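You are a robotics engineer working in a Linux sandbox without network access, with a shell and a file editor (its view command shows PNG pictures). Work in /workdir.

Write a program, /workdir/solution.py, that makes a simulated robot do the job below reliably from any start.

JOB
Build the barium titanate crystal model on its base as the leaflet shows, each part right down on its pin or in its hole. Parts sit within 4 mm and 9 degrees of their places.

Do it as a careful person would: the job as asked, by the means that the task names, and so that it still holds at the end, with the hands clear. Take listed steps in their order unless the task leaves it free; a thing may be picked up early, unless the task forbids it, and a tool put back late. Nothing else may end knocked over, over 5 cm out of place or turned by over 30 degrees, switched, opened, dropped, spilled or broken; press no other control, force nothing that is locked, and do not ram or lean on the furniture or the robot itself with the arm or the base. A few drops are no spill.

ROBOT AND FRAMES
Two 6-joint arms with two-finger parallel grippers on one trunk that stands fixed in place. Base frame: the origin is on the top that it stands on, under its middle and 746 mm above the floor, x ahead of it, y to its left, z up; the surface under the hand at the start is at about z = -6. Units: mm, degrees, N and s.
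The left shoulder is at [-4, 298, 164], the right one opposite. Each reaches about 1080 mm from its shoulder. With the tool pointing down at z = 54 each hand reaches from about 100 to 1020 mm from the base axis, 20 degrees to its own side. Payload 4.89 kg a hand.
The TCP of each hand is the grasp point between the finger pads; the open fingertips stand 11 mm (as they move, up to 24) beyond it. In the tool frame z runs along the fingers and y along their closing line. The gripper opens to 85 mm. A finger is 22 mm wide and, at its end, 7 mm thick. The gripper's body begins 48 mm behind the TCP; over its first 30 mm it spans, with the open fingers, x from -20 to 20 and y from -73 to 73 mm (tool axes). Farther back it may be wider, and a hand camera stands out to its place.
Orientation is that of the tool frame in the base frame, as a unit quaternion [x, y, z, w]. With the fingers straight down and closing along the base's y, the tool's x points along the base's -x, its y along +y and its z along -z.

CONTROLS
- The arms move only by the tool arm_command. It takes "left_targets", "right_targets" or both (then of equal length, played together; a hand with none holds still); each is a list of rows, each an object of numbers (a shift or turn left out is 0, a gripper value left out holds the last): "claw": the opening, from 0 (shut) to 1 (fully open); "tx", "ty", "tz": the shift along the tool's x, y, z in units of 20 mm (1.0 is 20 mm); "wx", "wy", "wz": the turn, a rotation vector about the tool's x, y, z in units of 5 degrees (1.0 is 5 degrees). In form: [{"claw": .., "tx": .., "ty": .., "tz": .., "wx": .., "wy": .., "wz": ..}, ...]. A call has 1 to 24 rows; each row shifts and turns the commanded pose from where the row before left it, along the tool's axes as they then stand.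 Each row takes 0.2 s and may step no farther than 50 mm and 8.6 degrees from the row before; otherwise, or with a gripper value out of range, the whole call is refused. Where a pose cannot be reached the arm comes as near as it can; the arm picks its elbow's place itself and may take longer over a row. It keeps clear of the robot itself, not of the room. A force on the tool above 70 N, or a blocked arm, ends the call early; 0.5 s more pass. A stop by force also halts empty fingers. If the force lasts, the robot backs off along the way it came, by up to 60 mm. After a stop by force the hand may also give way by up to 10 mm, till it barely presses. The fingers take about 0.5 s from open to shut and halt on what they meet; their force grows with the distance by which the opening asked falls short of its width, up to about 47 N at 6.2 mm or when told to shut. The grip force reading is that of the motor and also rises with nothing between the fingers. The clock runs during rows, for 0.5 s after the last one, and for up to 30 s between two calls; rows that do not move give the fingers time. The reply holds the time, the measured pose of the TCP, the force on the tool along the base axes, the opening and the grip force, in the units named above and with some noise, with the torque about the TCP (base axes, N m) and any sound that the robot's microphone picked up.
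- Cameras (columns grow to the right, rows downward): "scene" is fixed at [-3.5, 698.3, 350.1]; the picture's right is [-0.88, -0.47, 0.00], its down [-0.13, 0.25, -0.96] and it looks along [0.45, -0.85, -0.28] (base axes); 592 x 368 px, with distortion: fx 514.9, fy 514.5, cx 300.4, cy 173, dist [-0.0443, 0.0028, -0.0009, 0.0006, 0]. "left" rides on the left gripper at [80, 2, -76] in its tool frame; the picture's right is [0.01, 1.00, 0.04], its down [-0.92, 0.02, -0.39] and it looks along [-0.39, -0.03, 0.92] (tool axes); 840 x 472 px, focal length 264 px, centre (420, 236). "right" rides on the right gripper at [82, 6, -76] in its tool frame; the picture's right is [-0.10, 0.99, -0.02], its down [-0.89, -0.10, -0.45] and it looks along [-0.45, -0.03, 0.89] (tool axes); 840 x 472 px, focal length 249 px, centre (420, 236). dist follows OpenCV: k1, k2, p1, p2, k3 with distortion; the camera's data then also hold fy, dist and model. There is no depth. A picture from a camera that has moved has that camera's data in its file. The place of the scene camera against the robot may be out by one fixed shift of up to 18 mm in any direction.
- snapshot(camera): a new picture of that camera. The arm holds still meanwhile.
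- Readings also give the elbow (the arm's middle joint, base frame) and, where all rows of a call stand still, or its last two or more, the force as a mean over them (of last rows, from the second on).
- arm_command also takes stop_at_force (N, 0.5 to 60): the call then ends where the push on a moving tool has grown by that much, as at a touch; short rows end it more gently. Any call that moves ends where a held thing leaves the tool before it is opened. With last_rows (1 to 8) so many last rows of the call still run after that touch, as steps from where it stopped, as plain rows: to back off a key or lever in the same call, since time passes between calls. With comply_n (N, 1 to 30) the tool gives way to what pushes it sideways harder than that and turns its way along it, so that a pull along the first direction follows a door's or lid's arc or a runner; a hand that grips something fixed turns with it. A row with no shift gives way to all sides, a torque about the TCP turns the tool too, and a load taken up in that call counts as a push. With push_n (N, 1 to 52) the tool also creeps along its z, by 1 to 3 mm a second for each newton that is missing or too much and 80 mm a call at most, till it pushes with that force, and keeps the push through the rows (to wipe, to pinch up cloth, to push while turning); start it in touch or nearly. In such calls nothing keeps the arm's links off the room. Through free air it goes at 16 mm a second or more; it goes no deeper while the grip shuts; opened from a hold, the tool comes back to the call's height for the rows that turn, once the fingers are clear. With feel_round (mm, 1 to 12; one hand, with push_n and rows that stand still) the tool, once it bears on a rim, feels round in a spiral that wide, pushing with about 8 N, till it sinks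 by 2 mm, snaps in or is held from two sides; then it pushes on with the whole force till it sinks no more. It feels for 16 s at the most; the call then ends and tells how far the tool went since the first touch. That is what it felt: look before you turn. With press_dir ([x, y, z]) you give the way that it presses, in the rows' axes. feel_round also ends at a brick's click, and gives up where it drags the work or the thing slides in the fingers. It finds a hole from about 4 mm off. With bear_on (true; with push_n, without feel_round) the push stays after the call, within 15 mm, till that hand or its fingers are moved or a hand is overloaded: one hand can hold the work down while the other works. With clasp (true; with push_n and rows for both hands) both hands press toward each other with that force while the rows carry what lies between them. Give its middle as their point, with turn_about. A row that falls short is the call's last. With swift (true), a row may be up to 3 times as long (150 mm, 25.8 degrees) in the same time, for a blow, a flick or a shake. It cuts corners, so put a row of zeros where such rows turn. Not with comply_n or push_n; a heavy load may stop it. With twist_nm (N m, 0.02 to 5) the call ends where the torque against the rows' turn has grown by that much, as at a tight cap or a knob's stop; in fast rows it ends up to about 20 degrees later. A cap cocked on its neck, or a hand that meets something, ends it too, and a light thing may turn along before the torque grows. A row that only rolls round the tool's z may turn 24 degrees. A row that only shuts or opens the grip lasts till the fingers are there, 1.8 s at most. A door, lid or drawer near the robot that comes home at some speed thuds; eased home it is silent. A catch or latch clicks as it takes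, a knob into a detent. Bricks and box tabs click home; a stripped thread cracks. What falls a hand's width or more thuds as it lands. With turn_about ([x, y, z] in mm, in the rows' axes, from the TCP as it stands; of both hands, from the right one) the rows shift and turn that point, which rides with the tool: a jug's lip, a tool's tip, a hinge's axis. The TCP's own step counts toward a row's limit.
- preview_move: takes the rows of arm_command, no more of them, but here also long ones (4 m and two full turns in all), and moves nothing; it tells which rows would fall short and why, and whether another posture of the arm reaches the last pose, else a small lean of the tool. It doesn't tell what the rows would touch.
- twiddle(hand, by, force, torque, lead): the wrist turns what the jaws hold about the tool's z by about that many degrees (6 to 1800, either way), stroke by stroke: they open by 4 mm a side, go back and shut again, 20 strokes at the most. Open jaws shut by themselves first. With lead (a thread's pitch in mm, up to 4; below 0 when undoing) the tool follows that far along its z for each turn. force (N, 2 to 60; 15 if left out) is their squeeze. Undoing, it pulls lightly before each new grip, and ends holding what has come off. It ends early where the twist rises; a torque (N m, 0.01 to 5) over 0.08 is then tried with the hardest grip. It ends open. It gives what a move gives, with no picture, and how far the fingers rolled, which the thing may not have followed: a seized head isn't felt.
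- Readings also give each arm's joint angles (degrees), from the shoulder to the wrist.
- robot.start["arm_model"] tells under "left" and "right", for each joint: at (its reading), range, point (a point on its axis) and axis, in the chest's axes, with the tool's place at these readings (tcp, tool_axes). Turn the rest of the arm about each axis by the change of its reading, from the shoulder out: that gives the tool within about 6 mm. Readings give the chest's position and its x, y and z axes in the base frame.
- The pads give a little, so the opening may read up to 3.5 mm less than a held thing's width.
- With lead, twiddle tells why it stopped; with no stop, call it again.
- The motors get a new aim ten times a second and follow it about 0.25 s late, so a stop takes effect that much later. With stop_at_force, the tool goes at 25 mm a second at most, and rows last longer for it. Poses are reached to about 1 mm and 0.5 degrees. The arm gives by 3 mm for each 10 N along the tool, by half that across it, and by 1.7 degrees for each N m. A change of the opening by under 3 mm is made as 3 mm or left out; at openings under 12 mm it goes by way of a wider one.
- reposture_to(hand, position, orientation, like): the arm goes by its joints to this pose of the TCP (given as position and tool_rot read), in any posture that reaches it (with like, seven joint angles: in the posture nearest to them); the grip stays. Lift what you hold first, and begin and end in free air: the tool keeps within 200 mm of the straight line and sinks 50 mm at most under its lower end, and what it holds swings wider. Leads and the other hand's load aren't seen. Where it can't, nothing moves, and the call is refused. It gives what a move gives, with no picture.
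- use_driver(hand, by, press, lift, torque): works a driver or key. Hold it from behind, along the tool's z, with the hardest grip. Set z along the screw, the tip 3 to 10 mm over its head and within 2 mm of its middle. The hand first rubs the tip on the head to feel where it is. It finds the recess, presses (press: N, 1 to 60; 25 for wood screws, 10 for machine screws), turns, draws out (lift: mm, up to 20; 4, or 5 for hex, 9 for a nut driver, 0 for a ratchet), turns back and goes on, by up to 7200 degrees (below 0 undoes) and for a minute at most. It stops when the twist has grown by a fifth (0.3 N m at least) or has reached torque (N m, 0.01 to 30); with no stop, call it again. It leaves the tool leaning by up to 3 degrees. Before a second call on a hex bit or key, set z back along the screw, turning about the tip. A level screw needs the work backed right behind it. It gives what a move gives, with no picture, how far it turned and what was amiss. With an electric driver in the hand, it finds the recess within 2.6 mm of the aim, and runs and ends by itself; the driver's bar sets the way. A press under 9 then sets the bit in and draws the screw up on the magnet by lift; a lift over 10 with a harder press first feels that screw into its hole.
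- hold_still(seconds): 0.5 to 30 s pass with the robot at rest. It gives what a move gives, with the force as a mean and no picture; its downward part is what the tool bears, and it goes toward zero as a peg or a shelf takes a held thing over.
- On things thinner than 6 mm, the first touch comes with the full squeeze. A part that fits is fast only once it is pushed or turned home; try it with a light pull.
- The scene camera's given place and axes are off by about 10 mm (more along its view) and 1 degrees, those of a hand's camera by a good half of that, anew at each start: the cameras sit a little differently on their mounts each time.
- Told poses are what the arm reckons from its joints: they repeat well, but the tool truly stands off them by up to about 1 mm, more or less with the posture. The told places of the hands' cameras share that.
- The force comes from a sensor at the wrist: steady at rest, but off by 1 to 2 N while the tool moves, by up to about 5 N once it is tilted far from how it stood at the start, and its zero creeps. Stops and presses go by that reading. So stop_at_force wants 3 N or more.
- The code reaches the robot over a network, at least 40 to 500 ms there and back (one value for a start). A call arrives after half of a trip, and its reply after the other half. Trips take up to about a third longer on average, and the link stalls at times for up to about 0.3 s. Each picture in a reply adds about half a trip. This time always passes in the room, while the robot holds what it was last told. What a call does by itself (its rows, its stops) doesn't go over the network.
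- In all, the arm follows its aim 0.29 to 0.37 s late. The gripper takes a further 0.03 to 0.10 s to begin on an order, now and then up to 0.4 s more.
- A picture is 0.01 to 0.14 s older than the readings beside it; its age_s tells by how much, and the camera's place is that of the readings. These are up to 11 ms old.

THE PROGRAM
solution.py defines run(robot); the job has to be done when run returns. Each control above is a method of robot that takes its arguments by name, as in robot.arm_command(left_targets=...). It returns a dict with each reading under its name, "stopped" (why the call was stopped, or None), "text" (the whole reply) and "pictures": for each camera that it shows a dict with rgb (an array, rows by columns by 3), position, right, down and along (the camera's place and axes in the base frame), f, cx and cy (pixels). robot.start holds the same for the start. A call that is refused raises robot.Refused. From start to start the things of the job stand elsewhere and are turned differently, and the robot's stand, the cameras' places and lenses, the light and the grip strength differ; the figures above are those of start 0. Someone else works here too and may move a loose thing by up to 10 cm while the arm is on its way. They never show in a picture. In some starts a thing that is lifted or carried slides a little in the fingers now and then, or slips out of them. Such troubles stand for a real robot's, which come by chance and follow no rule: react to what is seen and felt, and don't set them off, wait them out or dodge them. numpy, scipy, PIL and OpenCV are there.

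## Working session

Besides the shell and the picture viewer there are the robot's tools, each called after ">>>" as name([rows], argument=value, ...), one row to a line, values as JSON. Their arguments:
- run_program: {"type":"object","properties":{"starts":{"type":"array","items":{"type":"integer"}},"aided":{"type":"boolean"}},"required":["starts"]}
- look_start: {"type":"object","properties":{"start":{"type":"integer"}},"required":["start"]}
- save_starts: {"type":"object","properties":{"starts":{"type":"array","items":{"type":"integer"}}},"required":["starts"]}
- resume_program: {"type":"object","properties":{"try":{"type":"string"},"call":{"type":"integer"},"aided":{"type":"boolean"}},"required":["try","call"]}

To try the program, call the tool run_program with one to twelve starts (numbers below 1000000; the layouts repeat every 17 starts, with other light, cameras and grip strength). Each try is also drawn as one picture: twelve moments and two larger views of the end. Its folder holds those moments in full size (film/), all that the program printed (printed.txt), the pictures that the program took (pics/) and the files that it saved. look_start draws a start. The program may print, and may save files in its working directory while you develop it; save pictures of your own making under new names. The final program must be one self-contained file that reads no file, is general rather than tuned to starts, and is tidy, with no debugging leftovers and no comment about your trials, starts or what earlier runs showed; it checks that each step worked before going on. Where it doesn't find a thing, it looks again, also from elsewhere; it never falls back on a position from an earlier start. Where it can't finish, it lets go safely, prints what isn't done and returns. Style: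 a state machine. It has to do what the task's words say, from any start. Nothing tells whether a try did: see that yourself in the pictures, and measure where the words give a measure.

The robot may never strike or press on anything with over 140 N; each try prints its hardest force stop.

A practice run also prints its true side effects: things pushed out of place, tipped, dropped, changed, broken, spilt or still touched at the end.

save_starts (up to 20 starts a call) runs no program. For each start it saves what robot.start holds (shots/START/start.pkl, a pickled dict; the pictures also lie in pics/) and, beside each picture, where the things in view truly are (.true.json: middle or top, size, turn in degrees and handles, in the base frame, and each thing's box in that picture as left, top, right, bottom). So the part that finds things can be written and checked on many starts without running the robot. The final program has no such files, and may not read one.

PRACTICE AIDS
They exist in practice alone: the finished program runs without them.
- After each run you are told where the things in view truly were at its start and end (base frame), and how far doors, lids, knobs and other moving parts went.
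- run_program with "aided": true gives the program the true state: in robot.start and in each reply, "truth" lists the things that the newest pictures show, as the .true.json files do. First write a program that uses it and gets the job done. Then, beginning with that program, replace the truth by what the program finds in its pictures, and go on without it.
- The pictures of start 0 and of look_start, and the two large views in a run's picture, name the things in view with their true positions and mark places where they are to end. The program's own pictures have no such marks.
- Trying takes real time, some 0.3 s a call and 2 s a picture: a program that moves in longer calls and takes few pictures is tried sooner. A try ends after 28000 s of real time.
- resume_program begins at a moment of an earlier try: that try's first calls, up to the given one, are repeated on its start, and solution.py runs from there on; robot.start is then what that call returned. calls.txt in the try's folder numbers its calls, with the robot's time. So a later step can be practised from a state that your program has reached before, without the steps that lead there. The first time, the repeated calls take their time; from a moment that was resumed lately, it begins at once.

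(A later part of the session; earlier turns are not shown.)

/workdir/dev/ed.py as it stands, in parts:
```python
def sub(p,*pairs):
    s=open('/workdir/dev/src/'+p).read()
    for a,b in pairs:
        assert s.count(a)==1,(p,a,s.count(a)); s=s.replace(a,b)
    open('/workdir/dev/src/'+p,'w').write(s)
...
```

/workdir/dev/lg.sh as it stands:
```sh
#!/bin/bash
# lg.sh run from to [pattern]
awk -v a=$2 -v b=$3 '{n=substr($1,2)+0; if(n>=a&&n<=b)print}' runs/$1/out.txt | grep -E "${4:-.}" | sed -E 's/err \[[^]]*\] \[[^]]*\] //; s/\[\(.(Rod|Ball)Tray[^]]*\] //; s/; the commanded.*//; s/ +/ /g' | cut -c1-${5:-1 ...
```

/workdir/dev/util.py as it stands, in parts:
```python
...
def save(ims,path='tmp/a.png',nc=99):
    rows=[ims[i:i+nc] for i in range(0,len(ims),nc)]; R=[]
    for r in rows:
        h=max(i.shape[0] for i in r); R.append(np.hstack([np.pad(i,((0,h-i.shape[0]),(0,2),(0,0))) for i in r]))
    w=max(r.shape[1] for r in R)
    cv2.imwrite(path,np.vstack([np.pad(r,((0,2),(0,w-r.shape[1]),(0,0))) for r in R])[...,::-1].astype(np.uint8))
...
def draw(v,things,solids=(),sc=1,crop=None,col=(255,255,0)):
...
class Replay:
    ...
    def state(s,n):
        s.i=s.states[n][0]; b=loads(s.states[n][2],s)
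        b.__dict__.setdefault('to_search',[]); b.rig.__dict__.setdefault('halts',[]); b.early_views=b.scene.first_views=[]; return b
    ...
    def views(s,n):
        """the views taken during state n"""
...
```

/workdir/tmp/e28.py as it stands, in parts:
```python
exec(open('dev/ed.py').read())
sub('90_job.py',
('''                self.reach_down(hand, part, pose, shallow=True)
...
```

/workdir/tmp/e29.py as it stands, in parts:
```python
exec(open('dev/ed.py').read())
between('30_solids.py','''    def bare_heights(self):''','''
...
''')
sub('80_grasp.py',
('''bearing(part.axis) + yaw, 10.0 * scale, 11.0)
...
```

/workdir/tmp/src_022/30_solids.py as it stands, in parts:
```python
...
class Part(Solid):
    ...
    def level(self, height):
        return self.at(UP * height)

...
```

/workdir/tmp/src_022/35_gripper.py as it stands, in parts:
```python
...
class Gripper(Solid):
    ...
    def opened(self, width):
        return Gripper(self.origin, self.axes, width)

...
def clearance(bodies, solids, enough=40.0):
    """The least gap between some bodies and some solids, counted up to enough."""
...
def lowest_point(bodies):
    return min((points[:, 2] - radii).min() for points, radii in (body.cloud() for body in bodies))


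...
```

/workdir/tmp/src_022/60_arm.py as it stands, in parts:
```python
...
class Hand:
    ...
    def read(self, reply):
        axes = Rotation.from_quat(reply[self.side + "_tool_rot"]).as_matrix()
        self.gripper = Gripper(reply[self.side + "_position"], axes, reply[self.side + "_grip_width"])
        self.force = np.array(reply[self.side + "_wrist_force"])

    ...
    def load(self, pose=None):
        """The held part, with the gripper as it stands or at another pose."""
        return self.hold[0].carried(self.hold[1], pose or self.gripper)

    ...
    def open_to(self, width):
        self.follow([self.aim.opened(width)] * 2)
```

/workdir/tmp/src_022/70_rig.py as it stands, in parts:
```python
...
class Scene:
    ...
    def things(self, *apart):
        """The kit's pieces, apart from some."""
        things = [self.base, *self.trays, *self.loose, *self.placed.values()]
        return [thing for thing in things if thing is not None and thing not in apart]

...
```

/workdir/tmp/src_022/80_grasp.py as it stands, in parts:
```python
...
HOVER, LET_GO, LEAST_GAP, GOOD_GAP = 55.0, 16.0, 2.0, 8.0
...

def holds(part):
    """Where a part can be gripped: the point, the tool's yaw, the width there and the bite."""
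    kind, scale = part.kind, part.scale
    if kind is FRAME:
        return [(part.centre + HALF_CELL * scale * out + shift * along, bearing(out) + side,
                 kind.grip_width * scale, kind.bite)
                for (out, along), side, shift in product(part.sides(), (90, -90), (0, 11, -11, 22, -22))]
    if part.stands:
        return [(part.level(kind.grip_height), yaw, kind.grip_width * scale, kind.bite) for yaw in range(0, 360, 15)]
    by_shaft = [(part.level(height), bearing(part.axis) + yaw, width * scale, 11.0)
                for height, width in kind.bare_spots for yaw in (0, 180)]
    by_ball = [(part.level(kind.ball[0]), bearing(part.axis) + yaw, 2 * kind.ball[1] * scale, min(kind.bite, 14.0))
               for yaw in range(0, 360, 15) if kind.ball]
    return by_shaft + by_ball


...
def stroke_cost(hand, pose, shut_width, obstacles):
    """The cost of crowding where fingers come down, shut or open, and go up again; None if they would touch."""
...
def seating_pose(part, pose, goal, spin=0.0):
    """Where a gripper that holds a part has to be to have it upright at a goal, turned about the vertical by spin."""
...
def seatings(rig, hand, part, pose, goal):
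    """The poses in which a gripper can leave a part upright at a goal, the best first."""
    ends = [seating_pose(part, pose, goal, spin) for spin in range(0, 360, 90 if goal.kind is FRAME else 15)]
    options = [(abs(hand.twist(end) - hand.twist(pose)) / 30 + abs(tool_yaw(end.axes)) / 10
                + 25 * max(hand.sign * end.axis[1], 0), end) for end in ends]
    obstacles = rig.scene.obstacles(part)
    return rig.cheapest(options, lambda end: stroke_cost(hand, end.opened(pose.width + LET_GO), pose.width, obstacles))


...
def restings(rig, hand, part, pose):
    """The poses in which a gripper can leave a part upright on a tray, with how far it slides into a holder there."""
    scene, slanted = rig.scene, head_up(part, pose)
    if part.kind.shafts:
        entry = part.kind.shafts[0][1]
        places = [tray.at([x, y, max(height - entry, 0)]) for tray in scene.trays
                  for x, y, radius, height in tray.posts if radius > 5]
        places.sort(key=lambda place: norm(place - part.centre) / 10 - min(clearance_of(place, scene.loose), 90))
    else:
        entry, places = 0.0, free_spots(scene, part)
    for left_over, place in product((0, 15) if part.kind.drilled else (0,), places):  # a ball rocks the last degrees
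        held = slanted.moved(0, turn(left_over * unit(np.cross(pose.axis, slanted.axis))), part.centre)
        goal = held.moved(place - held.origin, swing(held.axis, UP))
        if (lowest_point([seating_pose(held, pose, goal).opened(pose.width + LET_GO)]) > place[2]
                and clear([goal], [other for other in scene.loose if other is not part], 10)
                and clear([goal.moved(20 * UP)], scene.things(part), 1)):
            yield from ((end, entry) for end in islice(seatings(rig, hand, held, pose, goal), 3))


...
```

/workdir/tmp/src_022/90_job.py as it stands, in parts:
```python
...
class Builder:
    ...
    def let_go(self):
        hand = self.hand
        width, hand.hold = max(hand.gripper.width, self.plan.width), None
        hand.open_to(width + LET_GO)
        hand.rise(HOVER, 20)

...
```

```bash
cd /workdir && cat dev/src/30_solids.py
```

```text
# ---------------------------------------------------------------- the kit

# The kit's measures in mm at scale 1; its scale is measured on the base.
HALF_CELL, HALF_PLATE, HALF_BASE, BASE_HEIGHT = 60.0, 92.0, 100.0, 21.0
TRAY_HEIGHT, BORE, CHAMFER, CHAMFER_DEPTH = 10.0, 3.2, 4.2, 1.6


@dataclass(frozen=True)
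class Kind:
    """A kind of part. Heights run along its axis from its lowest point."""
    name: str
    length: float
    grip_height: float
    grip_width: float
    bite: float             # how far the fingertips reach past the grip
    shafts: tuple = ()      # (from, to, radius)
    ball: tuple = None      # (height, radius)
    shade: object = None    # the measure of the ball's colour
    drilled: bool = False
    reversible: bool = True

    @property
    def round_headed(self):
        return bool(self.ball) and self.ball[0] == self.grip_height

    @property
    def bare_spots(self):
        """The heights and widths at which the fingers find room on its shaft and pins."""
        spots = []
        for low, high, radius in self.shafts:
            heights = [high - 12] if low == 0 else [low + 12] if high == self.length else np.arange(low + 11, high - 10, 8)
            spots += [(height, 2 * radius) for height in heights]
        return [spot for spot in spots if not self.ball or abs(spot[0] - self.ball[0]) > self.ball[1] + 10]


GREEN = Kind("green ball", 34.0, 17.0, 36.0, 10.5, ball=(17.0, 18.0), shade=greenness, drilled=True)
RED = Kind("drilled red ball", 27.2, 13.6, 30.0, 8.5, ball=(13.6, 15.0), shade=redness, drilled=True)
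STALK = Kind("stalked red ball", 90.0, 75.0, 30.0, 14.0, ((0, 12, 2.9), (12, 14, 6.5), (14, 61, 5)),
             ball=(75.0, 15.0), shade=redness, reversible=False)
CENTRE = Kind("blue centre ball", 118.0, 104.4, 13.0, 22.0,
              ((0, 12.6, 2.9), (12.6, 14.6, 6.5), (14.6, 103.4, 5), (103.4, 105.4, 6.5), (105.4, 118, 2.9)),
              ball=(59.0, 12.0), shade=blueness)
ROD = Kind("corner rod", 113.0, 96.0, 13.0, 22.0,
           ((0, 16, 2.9), (16, 18, 6.5), (18, 95, 5), (95, 97, 6.5), (97, 113, 2.9)))
FRAME = Kind("square frame", 5.0, 2.5, 5.0, 9.0)

# The leaflet's steps in their order: the part, its lowest point on the base, and how far it slides to get there.
Seat = namedtuple("Seat", "kind place entry")
CORNERS = [(x, y) for x in (HALF_CELL, -HALF_CELL) for y in (HALF_CELL, -HALF_CELL)]
SIDES = [(HALF_CELL, 0), (0, HALF_CELL), (0, -HALF_CELL), (-HALF_CELL, 0)]
SEATS = [Seat(RED, (0, 0, 3.4), 12.0),
         *(Seat(GREEN, (*corner, 0.0), 14.5) for corner in CORNERS),
         *(Seat(STALK, (*side, 2.0), 12.0) for side in SIDES),
         Seat(CENTRE, (0, 0, 18.0), 12.6),
         Seat(RED, (0, 0, 123.4), 12.6),
         *(Seat(ROD, (*corner, 18.0), 16.0) for corner in CORNERS),
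         Seat(FRAME, (0, 0, 115.0), 16.0),
         *(Seat(GREEN, (*corner, 120.0), 11.0) for corner in CORNERS)]

Outline = namedtuple("Outline", "points tangents outward shade")


def box_distance(offsets, half):
    beyond = abs(offsets) - half
    return norm(np.maximum(beyond, 0)) + np.minimum(beyond.max(-1), 0)


def cylinder_distance(radial, height, low, high, radius):
    return box_distance(np.stack([radial, height - (low + high) / 2], -1), [radius, (high - low) / 2])


def circle(centre, axis, radius, count, shade=None, inward=False):
    first, second = across(axis)
    angles = np.linspace(0, 2 * np.pi, count, endpoint=False)[:, None]
    outward = np.cos(angles) * first + np.sin(angles) * second
    return Outline(centre + radius * outward, np.cross(axis, outward), -outward if inward else outward, shade)


def straight(start, tangent, lengths, outward, shade=None):
    points = start + np.asarray(lengths)[:, None] * tangent
    return Outline(points, np.broadcast_to(tangent, points.shape), np.broadcast_to(outward, points.shape), shade)


def joined(outlines):
    return Outline(*(np.concatenate([line[i] for line in outlines]) for i in range(3)), outlines[0].shade)


class Solid:
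    """A rigid thing with a pose. Subclasses give its signed distance in its own axes and its outlines."""
    middle, radius = np.zeros(3), 1e4
    swell = 0.0  # pixels by which shading and blur may move its whole outline in or out

    def __init__(self, origin, axes, scale=1.0):
        self.origin, self.axes, self.scale = np.array(origin, float), np.array(axes, float), scale

    @property
    def axis(self):
        return self.axes[:, 2]

    def at(self, local):
        return self.origin + self.scale * np.asarray(local, float) @ self.axes.T

    def local(self, points):
        return (points - self.origin) @ self.axes / self.scale

    def bounds(self):
        return self.at(self.middle), self.radius * self.scale

    def distance(self, points):
        return self.own_distance(self.local(points)) * self.scale

    def moved(self, shift, rotation=np.eye(3), pivot=None):
        """A copy, turned about the pivot and then shifted."""
        pivot = self.origin if pivot is None else pivot
        other = copy(self)
        other.origin, other.axes = pivot + rotation @ (self.origin - pivot) + shift, rotation @ self.axes
        return other

    def carried(self, old, new):
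        """A copy that has gone along with something from its old pose to its new one."""
        return self.moved(new.origin - old.origin, new.axes @ old.axes.T, old.origin)

    def sides(self):
        """Outward direction and tangent of each of the four sides."""
        x, y = self.axes[:, 0], self.axes[:, 1]
        return (x, y), (y, -x), (-x, -y), (-y, x)


class Box(Solid):
    def __init__(self, origin, axes, half):
        super().__init__(origin, axes)
        self.half = np.array(half, float)
        self.radius = norm(self.half)

    def own_distance(self, local):
        return box_distance(local, self.half)


class Base(Solid):
    """The model's base; its origin is the middle of the white plate."""
    HALF, radius = np.full(2, HALF_BASE), 145.0

    @property
    def table(self):
        return self.origin[2] - BASE_HEIGHT * self.scale

    def own_distance(self, local):
        folded, height = abs(local[..., :2]), local[..., 2]
        pins = np.minimum(norm(folded), norm(folded - HALF_CELL))
        sockets = np.minimum(norm(folded - [HALF_CELL, 0]), norm(folded - [0, HALF_CELL]))
        board = box_distance(local + UP * BASE_HEIGHT / 2, [HALF_BASE, HALF_BASE, BASE_HEIGHT / 2])
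        return np.minimum.reduce([board, cylinder_distance(pins, height, 0, 15, 3),
                                  cylinder_distance(sockets, height, 0, 14, 8)])

    def outlines(self, eye):
        lines = []
        for out, along in self.sides():
            for offset, lengths, dark_side in ((HALF_CELL - 2, np.r_[-50:-13:6, 14:51:6], out),
                                               (HALF_CELL + 2, np.r_[-50:-13:6, 14:51:6], -out),
                                               (HALF_PLATE, np.r_[-84:85:8], out)):
                lines.append(straight(self.origin + self.scale * offset * out, along, self.scale * lengths,
                                      dark_side, brightness))
        return [joined(lines)]


class Part(Solid):
    """A ball or rod of the kit, round about its z axis."""

    def __init__(self, kind, origin, axes, scale):
        super().__init__(origin, axes, scale)
        self.kind = kind
        self.middle, self.radius = UP * kind.length / 2, kind.length / 2 + 3

    def level(self, height):
        return self.at(UP * height)

    @property
    def centre(self):
        return self.at(self.middle)

    @property
    def tilt(self):
        return angle_between(self.axis, UP)

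    @property
    def stands(self):
        return self.tilt < 10

    @property
    def swell(self):
        """A ball's rim is shaded, and the sides of a lying shaft mirror the ground."""
        return 0.5 if self.kind.drilled or not self.stands else 0.0

    def feet(self):
        """The points that go onto pins or into holes."""
        return self.origin[None]

    def reversed(self):
        return self.moved(0, turn(180 * self.axes[:, 0]), self.centre)

    def own_distance(self, local):
        radial, height = norm(local[..., :2]), local[..., 2]
        distances = [cylinder_distance(radial, height, *shaft) for shaft in self.kind.shafts]
        if self.kind.ball:
            ball = np.hypot(radial, height - self.kind.ball[0]) - self.kind.ball[1]
            distances.append(np.maximum(ball, 6 - radial) if self.kind.drilled else ball)
        return np.minimum.reduce(distances)

    def cloud(self):
        """Spheres that fill the part: centres and radii."""
        beads = [(h, radius) for low, high, radius in self.kind.shafts for h in np.arange(low + 1, high, 5)]
        heights, radii = np.array(beads + ([self.kind.ball] if self.kind.ball else [])).T
        return self.at(heights[:, None] * UP), radii * self.scale

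    def bore(self, eye):
        """The outline of the dark bore, as far as the chamfer's rim lets it show."""
        end = self.axis * np.sign((eye - self.centre) @ self.axis)
        mouth = self.centre + self.kind.length / 2 * self.scale * end
        rim = circle(CHAMFER_DEPTH * ((eye - mouth) / ((eye - mouth) @ end) - end), end, BORE, 16, brightness, True)
        shown = unit(rim.points) * np.minimum(norm(rim.points), CHAMFER)[:, None]
        return rim._replace(points=mouth + self.scale * shown)

    def outlines(self, eye):
        kind, scale, lines = self.kind, self.scale, []
        if kind.ball:
            centre, radius = self.level(kind.ball[0]), kind.ball[1] * scale
            sine, toward = radius / norm(eye - centre), unit(eye - centre)
            rim = circle(centre + radius * sine * toward, toward, radius * np.sqrt(1 - sine ** 2), 48, kind.shade)
            whole = abs((rim.points - centre) @ self.axis) < 0.9 * radius
            lines.append(Outline(*(values[whole] for values in rim[:3]), rim.shade))
            if kind.drilled and abs(toward @ self.axis) > 0.6:
                lines.append(self.bore(eye))
        side, metal = unit(np.cross(self.axis, eye - self.origin)), []
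        for low, high, radius in kind.shafts:
            if high - low < 3:
                for height, sign in ((low, -1), (high, 1)):
                    rim = circle(self.level(height), self.axis, radius * scale, 20)
                    rays = eye - rim.points
                    outer = (rays * rim.outward).sum(1) * sign * (rays @ self.axis) < 0
                    metal.append(Outline(*(values[outer] for values in rim[:3]), None))
            else:
                lengths = scale * np.arange(low + 1.5, high - 1, 2.5 if radius > 4 else 1.5)
                metal += [straight(self.origin + radius * scale * out, self.axis, lengths, out) for out in (side, -side)]
        return lines + ([joined(metal)] if metal else [])


class Frame(Part):
    """The square frame; its origin is the middle of its underside."""
    HALF_BAR, RING, HOLE = 2.5, 8.0, 4.5

    def __init__(self, origin, axes, scale):
        super().__init__(FRAME, origin, axes, scale)
        self.radius = 96.0

    def own_distance(self, local):
        folded = abs(local[..., :2])
        from_ring = norm(folded - HALF_CELL)
        flat = np.minimum(abs(box_distance(folded, HALF_CELL)) - self.HALF_BAR, from_ring - self.RING)
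        beyond = np.stack([np.maximum(flat, self.HOLE - from_ring),
                           abs(local[..., 2] - FRAME.length / 2) - FRAME.length / 2], -1)
        return norm(np.maximum(beyond, 0)) + np.minimum(beyond.max(-1), 0)

    def feet(self):
        return np.array([self.origin + HALF_CELL * self.scale * (out + along) for out, along in self.sides()])

    def cloud(self):
        lengths = np.arange(-HALF_CELL, HALF_CELL, 6)
        points = [self.centre + self.scale * (HALF_CELL * out + lengths[:, None] * along) for out, along in self.sides()]
        return np.concatenate(points), np.tile(np.where(lengths == -HALF_CELL, self.RING, 3.5), 4)

    def outlines(self, eye):
        lines, scale = [], self.scale
        for (out, along), ring in zip(self.sides(), self.feet()):
            for sign in (1, -1):
                start = self.origin + scale * (HALF_CELL + sign * self.HALF_BAR) * out
                lines.append(straight(start, along, scale * np.r_[-49:50:4.9], sign * out))
            lines.append(circle(ring, self.axis, self.RING * scale, 20))
        flat = joined(lines)
        from_above = (eye - self.origin) @ self.axis > 0
        upper = (((eye - flat.points) * flat.outward).sum(1) < 0) == from_above
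        points = flat.points + upper[:, None] * FRAME.length * scale * self.axis
        free = self.distance(flat.points + flat.outward + self.axis) > 0.5
        return [Outline(points[free], flat.tangents[free], flat.outward[free], None)]


class Tray(Solid):
    """A wooden tray; its origin is the middle of its top. Posts are (x, y, radius, height) on it."""
    HALF = np.array([114.1, 139.0])
    radius, posts, battens = 185.0, (), ()

    def own_distance(self, local):
        distances = [box_distance(local + UP * TRAY_HEIGHT / 2, [*self.HALF, TRAY_HEIGHT / 2])]
        distances += [box_distance(local - [0, y, 6.5], [75, 4, 6.5]) for y in self.battens]
        distances += [cylinder_distance(norm(local[..., :2] - [x, y]), local[..., 2], 0, height, radius)
                      for x, y, radius, height in self.posts]
        return np.minimum.reduce(distances)

    def outlines(self, eye):
        lines = []
        for i, (out, along) in enumerate(self.sides()):
            start = self.origin + self.scale * self.HALF[i % 2] * out
            if (eye - start) @ out > 0:
                start = start - UP * TRAY_HEIGHT * self.scale
            lines.append(straight(start, along, self.scale * self.HALF[1 - i % 2] * np.r_[-0.9:0.91:0.1], out, warmth))
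        return [joined(lines)]


class BallTray(Tray):
    posts = (*((x, y, 2.5, 11) for x in (-78, -6) for y in (-105, -35, 35, 105)),
             (72, -85, 2.5, 11), (72, 85, 2.5, 11), (72, 0, 9, 14))


class RodTray(Tray):
    posts = tuple((x, y, 9, height) for x in (-90, -30, 30, 90) for y, height in ((45, 17), (110, 14)))
    battens = (-97, -27)
```

```bash
cd /workdir && cat dev/util.py | head -80; dev/lg.sh 022_start1 449 700 '==|!!' 120 | tail -12; cat runs/022_start1/printed.txt | tail -5
```

```text
import pickle,sys,json,glob,os
for f in sorted(glob.glob('/workdir/dev/src/*.py')): exec(compile(open(f).read(),f,'exec'))
exec(open('/workdir/dev/devtail.py').read())
def loadpic(path,mount):
    p=json.load(open(path.replace('.png','.json'))); p['rgb']=cv2.imread(path)[...,::-1].copy(); return View(p,mount)
def mounts0():
    o=pickle.load(open('/workdir/tmp/cal0.pkl','rb')); M={}
    for s in o: M[s]=Mount(); M[s].set(o[s][1][:len(M[s].error)])
    return M
def side_rect(v,p,z0,z1,w=22,sc=8,k=1.0):
    d=np.array(p,float)-v.eye; d[2]=0; t=np.cross(unit(d),UP)
    us=np.arange(-w,w,1/sc); zs=np.arange(z1,z0,-1/sc)
    P=np.array(p)+k*(us[None,:,None]*t+zs[:,None,None]*UP)
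    im=cv2.remap(v.rgb,v.project(P).astype(np.float32),None,cv2.INTER_CUBIC).clip(0,255).astype(np.uint8)
    for z in range(int(np.ceil(z0)),int(z1)+1):
        y=int(round((z1-z)*sc)); cv2.line(im,(0,y),(14 if z%5==0 else 5,y),(255,255,0),1)
        if z%5==0: cv2.putText(im,str(z),(16,y+4),0,.4,(255,255,0),1); im[min(y,len(im)-1),::8]=(255,255,0)
    for u in range(-w,w+1):
        x=int(round((u+w)*sc)); cv2.line(im,(x,0),(x,14 if u%5==0 else 5),(255,255,0),1)
        if u%5==0: im[::8,min(x,im.shape[1]-1)]=(255,255,0) if u else (255,0,255)
    return im
def top_rect(v,c,w,sc=4,grid=10):
    us=np.arange(-w,w,1/sc); P=np.array(c,float)-us[:,None,None]*np.array([1,0,0])-us[None,:,None]*np.array([0,1,0])
    im=cv2.remap(v.rgb,v.project(P).astype(np.float32),None,cv2.INTER_CUBIC).clip(0,255).astype(np.uint8)
    for u in range(-(w//grid)*grid,w,grid):
        x=int(round((u+w)*sc)); im[::6,x]=(255,255,0); im[x,::6]=(255,255,0)
        if u%(2*grid)==0: cv2.putText(im,str(int(c[1]-u)),(x-12,10),0,.35,(255,0,255),1); cv2.putText(im,str(int(c[0]-u)),(0,x+3),0,.35,(255,0,255),1)
    return im
def save(ims,path='tmp/a.png',nc=99):
    rows=[ims[i:i+nc] for i in range(0,len(ims),nc)]; R=[]
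    for r in rows:
        h=max(i.shape[0] for i in r); R.append(np.hstack([np.pad(i,((0,h-i.shape[0]),(0,2),(0,0))) for i in r]))
    w=max(r.shape[1] for r in R)
    cv2.imwrite(path,np.vstack([np.pad(r,((0,2),(0,w-r.shape[1]),(0,0))) for r in R])[...,::-1].astype(np.uint8))
S6=(1,3,4,5,6,8,9,10,11,13,15,16)
def data6(s):
    L=pickle.load(open(f'/workdir/runs/006_start{s}/log.pkl','rb')); C=pickle.load(open('/workdir/tmp/cal6.pkl','rb'))[s]
    M={}
    for side in C: M[side]=Mount(); M[side].set(C[side][0]); M[side].gains=C[side][1]
    def V(tag,side=None): return [View(l['pic'],M[l['side']],[Gripper(*h) for h in l['hands'].values()]) for l in L if l['tag']==tag and side in (None,l['side'])]
    T={}
    for l in L:
        for t in l['truth']: T[(t['name'],tuple(t['centre']))]=t
    return V,Base(*C['right'][2:]),list(T.values())
def draw(v,things,solids=(),sc=1,crop=None,col=(255,255,0)):
    im=cv2.resize(v.rgb,None,fx=sc,fy=sc,interpolation=cv2.INTER_CUBIC).clip(0,255).astype(np.uint8)
    for t in things:
        for o in t.outlines(v.eye):
            px=v.project(o.points[v.sees(o.points,[t,*solids])])
            for u,w in np.round((px+.5)*sc-.5).astype(int): im[w,u]=col
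    if crop is not None:
        c=(v.project(np.array(crop[0],float))*sc).astype(int); w,h=crop[1:]
        im=np.pad(im,((h,h),(w,w),(0,0))); c=np.clip(c,0,[im.shape[1]-2*w,im.shape[0]-2*h]); im=im[c[1]:c[1]+2*h,c[0]:c[0]+2*w]
    return im

class Replay:
    class Refused(Exception): pass
    def __init__(s,folder):
        s.folder=folder; s.calls,s.states=pickle.load(open(folder+'/rec.pkl','rb')); s.i=0
        fs=sorted((f for f in glob.glob(folder+'/pics/*.png') if not os.path.basename(f).startswith('000_')),key=lambda f:int(os.path.basename(f).split('_')[0]))
        idx=[i for i,c in enumerate(s.calls) if c[0]=='snapshot']; s.files=dict(zip(idx,fs[-len(idx):]))
    def reply(s,i):
        rep=dict(s.calls[i][2])
        if i in s.files: rep['pictures']={c:dict(p,rgb=cv2.imread(s.files[i])[...,::-1]) for c,p in rep['pictures'].items()}
        return rep
    def state(s,n):
        s.i=s.states[n][0]; b=loads(s.states[n][2],s)
        b.__dict__.setdefault('to_search',[]); b.rig.__dict__.setdefault('halts',[]); b.early_views=b.scene.first_views=[]; return b
    def first_views(s):
        first=[n for n,x in enumerate(s.states) if x[1]=='APPROACH'][0]
        return [v for n in range(1,first) if s.states[n][1]=='SURVEY' for v in s.views(n)]
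    def views(s,n):
        """the views taken during state n"""
        b=s.state(min(n+1,len(s.states)-1)); out=[]
        for i in range(s.states[n][0],s.states[n+1][0] if n+1<len(s.states) else len(s.calls)):
            if i in s.files:
                j=max(j for j in range(i) if s.calls[j][0]=='arm_command')
                for h in b.rig.hands: h.read(s.calls[j][2])
                (c,p),=s.reply(i)['pictures'].items(); h=b.rig.hands[c=='right']
                out.append(View(p,h.mount,[x for h in b.rig.hands for x in h.silhouette()])); out[-1].side=c
[449] !! the fingers met something beside the stalked red ball 
[449] == FINISH 5 #97 cpu 186
grasp: the fingers met something beside the stalked red ball
grasp: the fingers met something beside the stalked red ball
grasp: the fingers met something beside the stalked red ball
grasp: the fingers met something beside the stalked red ball
Not fitted: stalked red ball, stalked red ball, stalked red ball, stalked red ball, blue centre ball, drilled red ball, corner rod, corner rod, corner rod, corner rod, square frame, green ball, green ball, green ball, green ball
```

```bash
cd /workdir && cat dev/src/60_arm.py
```

```text
# ---------------------------------------------------------------- one arm

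MAST = Link(np.array([10.0, 0.0, 50.0]), np.array([-155.0, 0.0, 810.0]), 42)
COLUMNS = [Link(np.array([60.0, y, 0.0]), np.array([60.0, y, SHOULDER_HEIGHT]), 62) for y in (420.0, -420.0)]
GIVE = 0.3  # mm that the arm yields to each newton


class Setback(Exception):
    """A step has gone wrong; the text says how."""


def off_columns(pose):
    """A pose, moved out of the zone round the columns' feet from which the robot keeps its fingers."""
    for column in COLUMNS:
        out = (pose.origin - column.start) * [1, 1, 0]
        least = np.interp(pose.origin[2], [26, 42, 90, 115], [114, 132, 132, 112])
        pose = pose.moved(max(least - norm(out), 0) * unit(out))
    return pose


class Hand:
    """One arm: its readings, the pose last commanded, the part that it holds, and the shape of its links."""

    def __init__(self, robot, side):
        self.robot, self.side = robot, side
        self.sign = 1 if side == "left" else -1
        self.column, self.other_column = COLUMNS[::self.sign]
        self.foot = self.column.start
        self.mount = Mount()
        self.hold, self.stops = None, []
        self.read(robot.start)
        self.aim = self.gripper

    def read(self, reply):
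        axes = Rotation.from_quat(reply[self.side + "_tool_rot"]).as_matrix()
        self.gripper = Gripper(reply[self.side + "_position"], axes, reply[self.side + "_grip_width"])
        self.force = np.array(reply[self.side + "_wrist_force"])

    def take(self, part):
        """Note that a part now sits so in the fingers."""
        self.hold = (part, self.gripper)

    def load(self, pose=None):
        """The held part, with the gripper as it stands or at another pose."""
        return self.hold[0].carried(self.hold[1], pose or self.gripper)

    def radius(self, pose):
        return norm((pose.wrist - self.foot)[:2])

    def facing(self, pose):
        aside = np.arcsin(min(WRIST_ASIDE / self.radius(pose), 1))
        return bearing(pose.wrist - self.foot) + self.sign * np.degrees(aside)

    def twist(self, pose):
        return wrap(tool_yaw(swing(pose.axis, -UP) @ pose.axes) - self.facing(pose))

    def links(self, pose):
        """The arm's links from its column outward, or None where the pose is out of easy reach."""
        ahead, left = heading(self.facing(pose)), heading(self.facing(pose) + 90)
        inward, shoulder = -self.sign * left, self.foot + SHOULDER_HEIGHT * UP
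        onward = unit(np.cross(pose.axis, left))
        knuckle = pose.wrist - 100 * onward
        out, up = (knuckle - shoulder) @ ahead, (knuckle - shoulder)[2]
        span = np.hypot(out, up)
        if self.radius(pose) < 165 or not 150 < span < 800:
            return None
        rise = np.arctan2(up, out) + np.arccos((UPPER_ARM ** 2 + span ** 2 - FOREARM ** 2) / (2 * UPPER_ARM * span))
        elbow = shoulder + UPPER_ARM * (np.cos(rise) * ahead + np.sin(rise) * UP)
        return [Link(shoulder + 38 * inward, shoulder + 158 * inward, 60),
                Link(shoulder + 138 * inward, elbow + 138 * inward, 50),
                Link(elbow + 138 * inward, elbow + 7 * inward, 58),
                Link(elbow + 7 * inward, knuckle - 127 * inward, 38),
                Link(knuckle - 157 * inward, knuckle, 40),
                Link(knuckle - 20 * onward, pose.wrist, 40),
                Link(pose.wrist - 20 * pose.axis, pose.wrist + 40 * pose.axis, 40)]

    def tool(self, pose):
        """The gripper at a pose, with what it holds."""
        return [pose.opened(self.gripper.width), self.load(pose)] if self.hold else [pose]

    def bodies(self, pose):
        return [*self.tool(pose), *(self.links(pose) or [])]

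    def silhouette(self):
        """The gripper and the links as they stand."""
        return [self.gripper, self.column, *(self.links(self.gripper) or [])]

    def fits(self, pose, obstacles, margin, spare=0.0, own_margin=5.0):
        """Whether the arm can take a pose with room to spare for its links, and the tool a margin from obstacles."""
        links = self.links(pose)
        if links is None or abs(self.twist(pose)) > 160 - spare:
            return False
        tool, trunk = self.tool(pose), [*COLUMNS, *links[:4], MAST]
        return (clear(links, [MAST, self.other_column, *obstacles], spare)
                and clear(tool, trunk, own_margin + spare) and clear(tool, obstacles, margin))

    def between(self, start, goal, share):
        """A pose on the way from one to another that neither winds the wrist too far nor brings it too near."""
        def blend(value):
            return (1 - share) * value(start) + share * value(goal)

        yaw = blend(lambda pose: self.facing(pose) + self.twist(pose))
        axes = swing(-UP, blend(lambda pose: pose.axis)) @ tool_axes(yaw)
        pose = Gripper(blend(lambda pose: pose.origin), axes, goal.width)
        lack = min(self.radius(start), self.radius(goal), 280) - self.radius(pose)
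        return off_columns(pose.moved(max(lack, 0) * heading(bearing(pose.wrist - self.foot))))

    def leg(self, start, goal, step=None):
        """Poses for the rows from one pose to another, easing in and out."""
        step = step or (30.0 if self.hold else 45.0)
        count = max(int(norm(goal.origin - start.origin) / step), 1)
        while count < 200:
            speeds = np.minimum((np.minimum(np.arange(count), np.arange(count)[::-1]) + 0.7) / 2.4, 1)
            poses = [self.between(start, goal, share) for share in np.cumsum(speeds) / speeds.sum()]
            haste = max(max(norm(b.origin - a.origin) / step, norm(rotvec_of(a.axes.T @ b.axes)) / 8.2) / speed
                        for a, b, speed in zip([off_columns(start), *poses], poses, speeds))
            if haste <= 1:
                return poses if haste > 0.001 else []
            count = max(count + 1, int(haste * speeds.sum()))
        raise Setback(f"the {self.side} arm has no smooth way")

    def rows(self, poses):
        """The robot's argument that leads the commanded pose through some poses."""
        rows = []
        for last, pose in zip([self.aim, *poses], poses):
            steps = np.r_[(pose.origin - last.origin) @ last.axes / 20, rotvec_of(last.axes.T @ pose.axes) / 5]
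            rows.append(dict(zip(("tx", "ty", "tz", "wx", "wy", "wz"), steps.tolist())))
            if pose.width != last.width:
                rows[-1]["claw"] = pose.width / MAX_WIDTH
        return {self.side + "_targets": rows}

    def can_follow(self, poses, descent=()):
        sample = poses[::-(len(poses) // (24 - len(descent)) + 1)][::-1]
        text = self.robot.preview_move(**self.rows([*sample, *descent]))["text"]
        note("preview", text[:200], poses[-1].origin) if "fall short" in text else 0
        return "fall short" not in text

    def follow(self, poses, **options):
        """Play poses as rows. False if the tool was stopped on the way."""
        for first in range(0, len(poses), 24):
            chunk = poses[first:first + 24]
            reply = self.robot.arm_command(**self.rows(chunk), **options)
            self.read(reply)
            self.aim = chunk[-1]
            note(self.side, len(chunk), "t", reply["t"], self.aim.origin, "err", self.gripper.origin - self.aim.origin, rotvec_of(self.gripper.axes @ self.aim.axes.T), "F", self.force, "w", self.gripper.width, reply["stopped"], extras(reply))
            if reply["stopped"] is not None or norm(self.gripper.origin - self.aim.origin) > 6:
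                self.track(1.0)
                return False
            self.track(0.3 if norm(self.force) < 3 else 0.1)
        return True

    def track(self, gain):
        """Draw the reckoned aim toward the readings, since the rows' small errors add up."""
        rotation = turn(gain * rotvec_of(self.gripper.axes @ self.aim.axes.T))
        self.aim = self.aim.moved(gain * (self.gripper.origin - self.aim.origin), rotation)

    def go(self, goal, step=None, **options):
        return self.follow(self.leg(self.aim, goal, step), **options)

    def rise(self, height, step=12.0):
        return self.go(self.aim.moved(height * UP), step)

    def open_to(self, width):
        self.follow([self.aim.opened(width)] * 2)
```

```bash
cd /workdir && grep -E '^\[(376|402|424|448)\] right' runs/022_start1/out.txt | cut -c1-200; cat > dev/t40.py <<'E'
exec(open('dev/util.py').read())
r=Replay('runs/'+sys.argv[1]); n=int(sys.argv[2])
b=r.state(n); vs=r.views(n-1); part=b.plan.part; pose=b.plan.pose
print(part.origin,part.axis,pose.origin,pose.width,b.scene.base.origin,b.scene.base.table)
ims=[draw(v,[part,b.scene.base],sc=3,crop=(part.centre,380,300)) for v in vs[-2:]]
save(ims)
for t in b.scene.things(): 
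    c=clearance([pose],[t],30)
    if c<30: print(type(t).__name__,getattr(t,'kind',None) and t.kind.name,c)
E
python dev/t40.py 022_start1 81
```

```text
[376] right 12 t 653.90 [ 452.04 -104.52   29.71] err [-0.04  0.12  5.29] [-0.03 -0.05  0.06] F [-0.6  0.4 -0.8] w 37.70 stopped in row 12 (right hand): the force on the tool changed by as much as was
[402] right 12 t 700.90 [ 451.88 -104.37   30.15] err [-0.28  0.47  4.45] [-0.13 -0.14 -0.17] F [-0.5  0.1 -0.6] w 37.70 stopped in row 12 (right hand): the force on the tool changed by as much as was
[424] right 11 t 743.80 [ 451.28 -104.57   30.67] err [-0.58 -0.23  4.03] [0.12 0.14 0.2 ] F [-1.3 -0.9 -0.4] w 44.40 stopped in row 11 (right hand): the force on the tool changed by as much as was as
[448] right 12 t 787.10 [ 451.71 -104.2    30.51] err [ 0.29 -0.2   3.59] [-0.04 -0.18  0.14] F [-0.1  0.  -0.3] w 37.70 stopped in row 12 (right hand): the force on the tool changed by as much as was
[450.15 -36.37   2.14] [ 0.05 -0.99  0.12] [ 452.04 -104.52   29.71] 37.16270397545405 [329.72 -82.74  17.65] -2.061409610786164
Base None 3.5077256548716935
Part stalked red ball 2.654883479860221
Part drilled red ball 29.369044447409877
Part green ball 7.6104781214217905
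Part green ball 4.574438352331746
```

View /workdir/tmp/a.png

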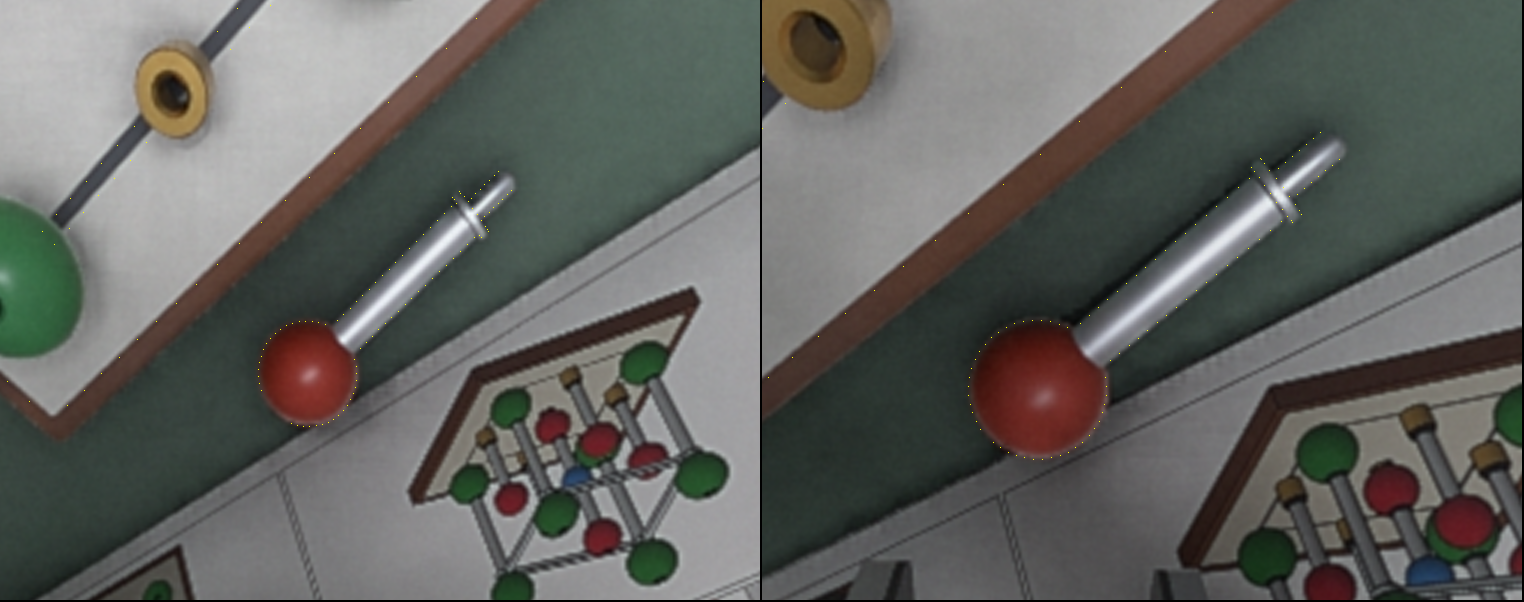

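```bash
cd /workdir && cat > tmp/e30.py <<'E'
exec(open('dev/ed.py').read())
sub('80_grasp.py',('''def holds(part):''','''def parted(pose, part, width):
    """A gripper opened to let go of a part that it holds with some width: past its ball, if that is above it."""
    height, radius = part.kind.ball or (0, 0)
    return pose.opened(LET_GO + max(width, 2 * radius * part.scale * (part.level(height)[2] > pose.origin[2])))


def holds(part):'''),
('stroke_cost(hand, end.opened(pose.width + LET_GO), pose.width, obstacles))','stroke_cost(hand, parted(end, goal, pose.width), pose.width, obstacles))'),
('lowest_point([seating_pose(held, pose, goal).opened(pose.width + LET_GO)])','lowest_point([parted(seating_pose(held, pose, goal), goal, pose.width)])'))
sub('90_job.py',('''        width, hand.hold = max(hand.gripper.width, self.plan.width), None
        hand.open_to(width + LET_GO)
''','''        part, hand.hold = hand.load(), None
        hand.open_to(parted(hand.gripper, part, max(hand.gripper.width, self.plan.width)).width)
'''))
E
python tmp/e30.py; cat dev/t32.py; for s in 5 9 12 4; do echo "--- $s"; grep -E '!!|== (SHOVE|UNDO)' runs/022_start$s/out.txt | cut -c1-110 | head -8; done
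```

```text
exec(open('dev/util.py').read())
note=lambda *a:0
R=Replay('runs/'+sys.argv[1]); b=R.state(int(sys.argv[2])); rig=b.rig; sc=b.scene; b.seat=sc.next_seat()
def nm(o): return getattr(getattr(o,'kind',0),'name',type(o).__name__)+(str(sc.room.index(o)) if o in sc.room else '')
for p in sc.wanted():
    print(p.kind.name,p.origin,p.level(p.kind.length),{nm(o):round(float(clearance([p],[o])),1) for o in sc.obstacles(p) if clearance([p],[o])<25})
    out=[]
    for c,g in grasp_options(rig,p):
        if g.hand.links(g.pose) is None or not clear(g.hand.bodies(g.pose),[p],LEAST_GAP): continue
        cl=[(round(float(clearance([g.pose,g.pose.opened(g.width)],[o],10)),1),nm(o)) for o in sc.obstacles(p)]
        out.append((min(cl),g.hand.side,g.pose.origin.round(),g.pose.axis,round(g.pose.width)))
    out.sort(key=lambda x:-x[0][0])
    for o in out[:5]: print('  ',*o)
--- 5
[197] !! DROP 6
[197] !! slip 
[251] == SHOVE 8 #59 cpu 94
[251] !! no stalked red ball is within reach 
[264] == SHOVE 8 #64 cpu 123
[264] !! no stalked red ball is within reach 
[277] == SHOVE 8 #69 cpu 151
[277] !! no stalked red ball is within reach 
--- 9
[284] !! DROP 6
[284] !! slip 
[395] == SHOVE 8 #70 cpu 168
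[395] !! no stalked red ball is within reach 
[408] == SHOVE 8 #75 cpu 187
[408] !! no stalked red ball is within reach 
[421] == SHOVE 8 #80 cpu 206
[421] !! no stalked red ball is within reach 
--- 12
[93] !! DROP 1
[93] !! slip 
[344] !! DROP 6
[344] !! slip 
[472] == SHOVE 6 #71 cpu 140
[604] == SHOVE 6 #84 cpu 172
[604] == UNDO 6 #85 cpu 182
[1108] !! DROP 15
--- 4
[237] !! DROP 8
[237] !! slip 
[251] == SHOVE 8 #59 cpu 80
[251] !! no stalked red ball is within reach 
[264] == SHOVE 8 #64 cpu 108
[264] !! no stalked red ball is within reach 
[278] == SHOVE 8 #69 cpu 143
[278] !! no stalked red ball is within reach 
```

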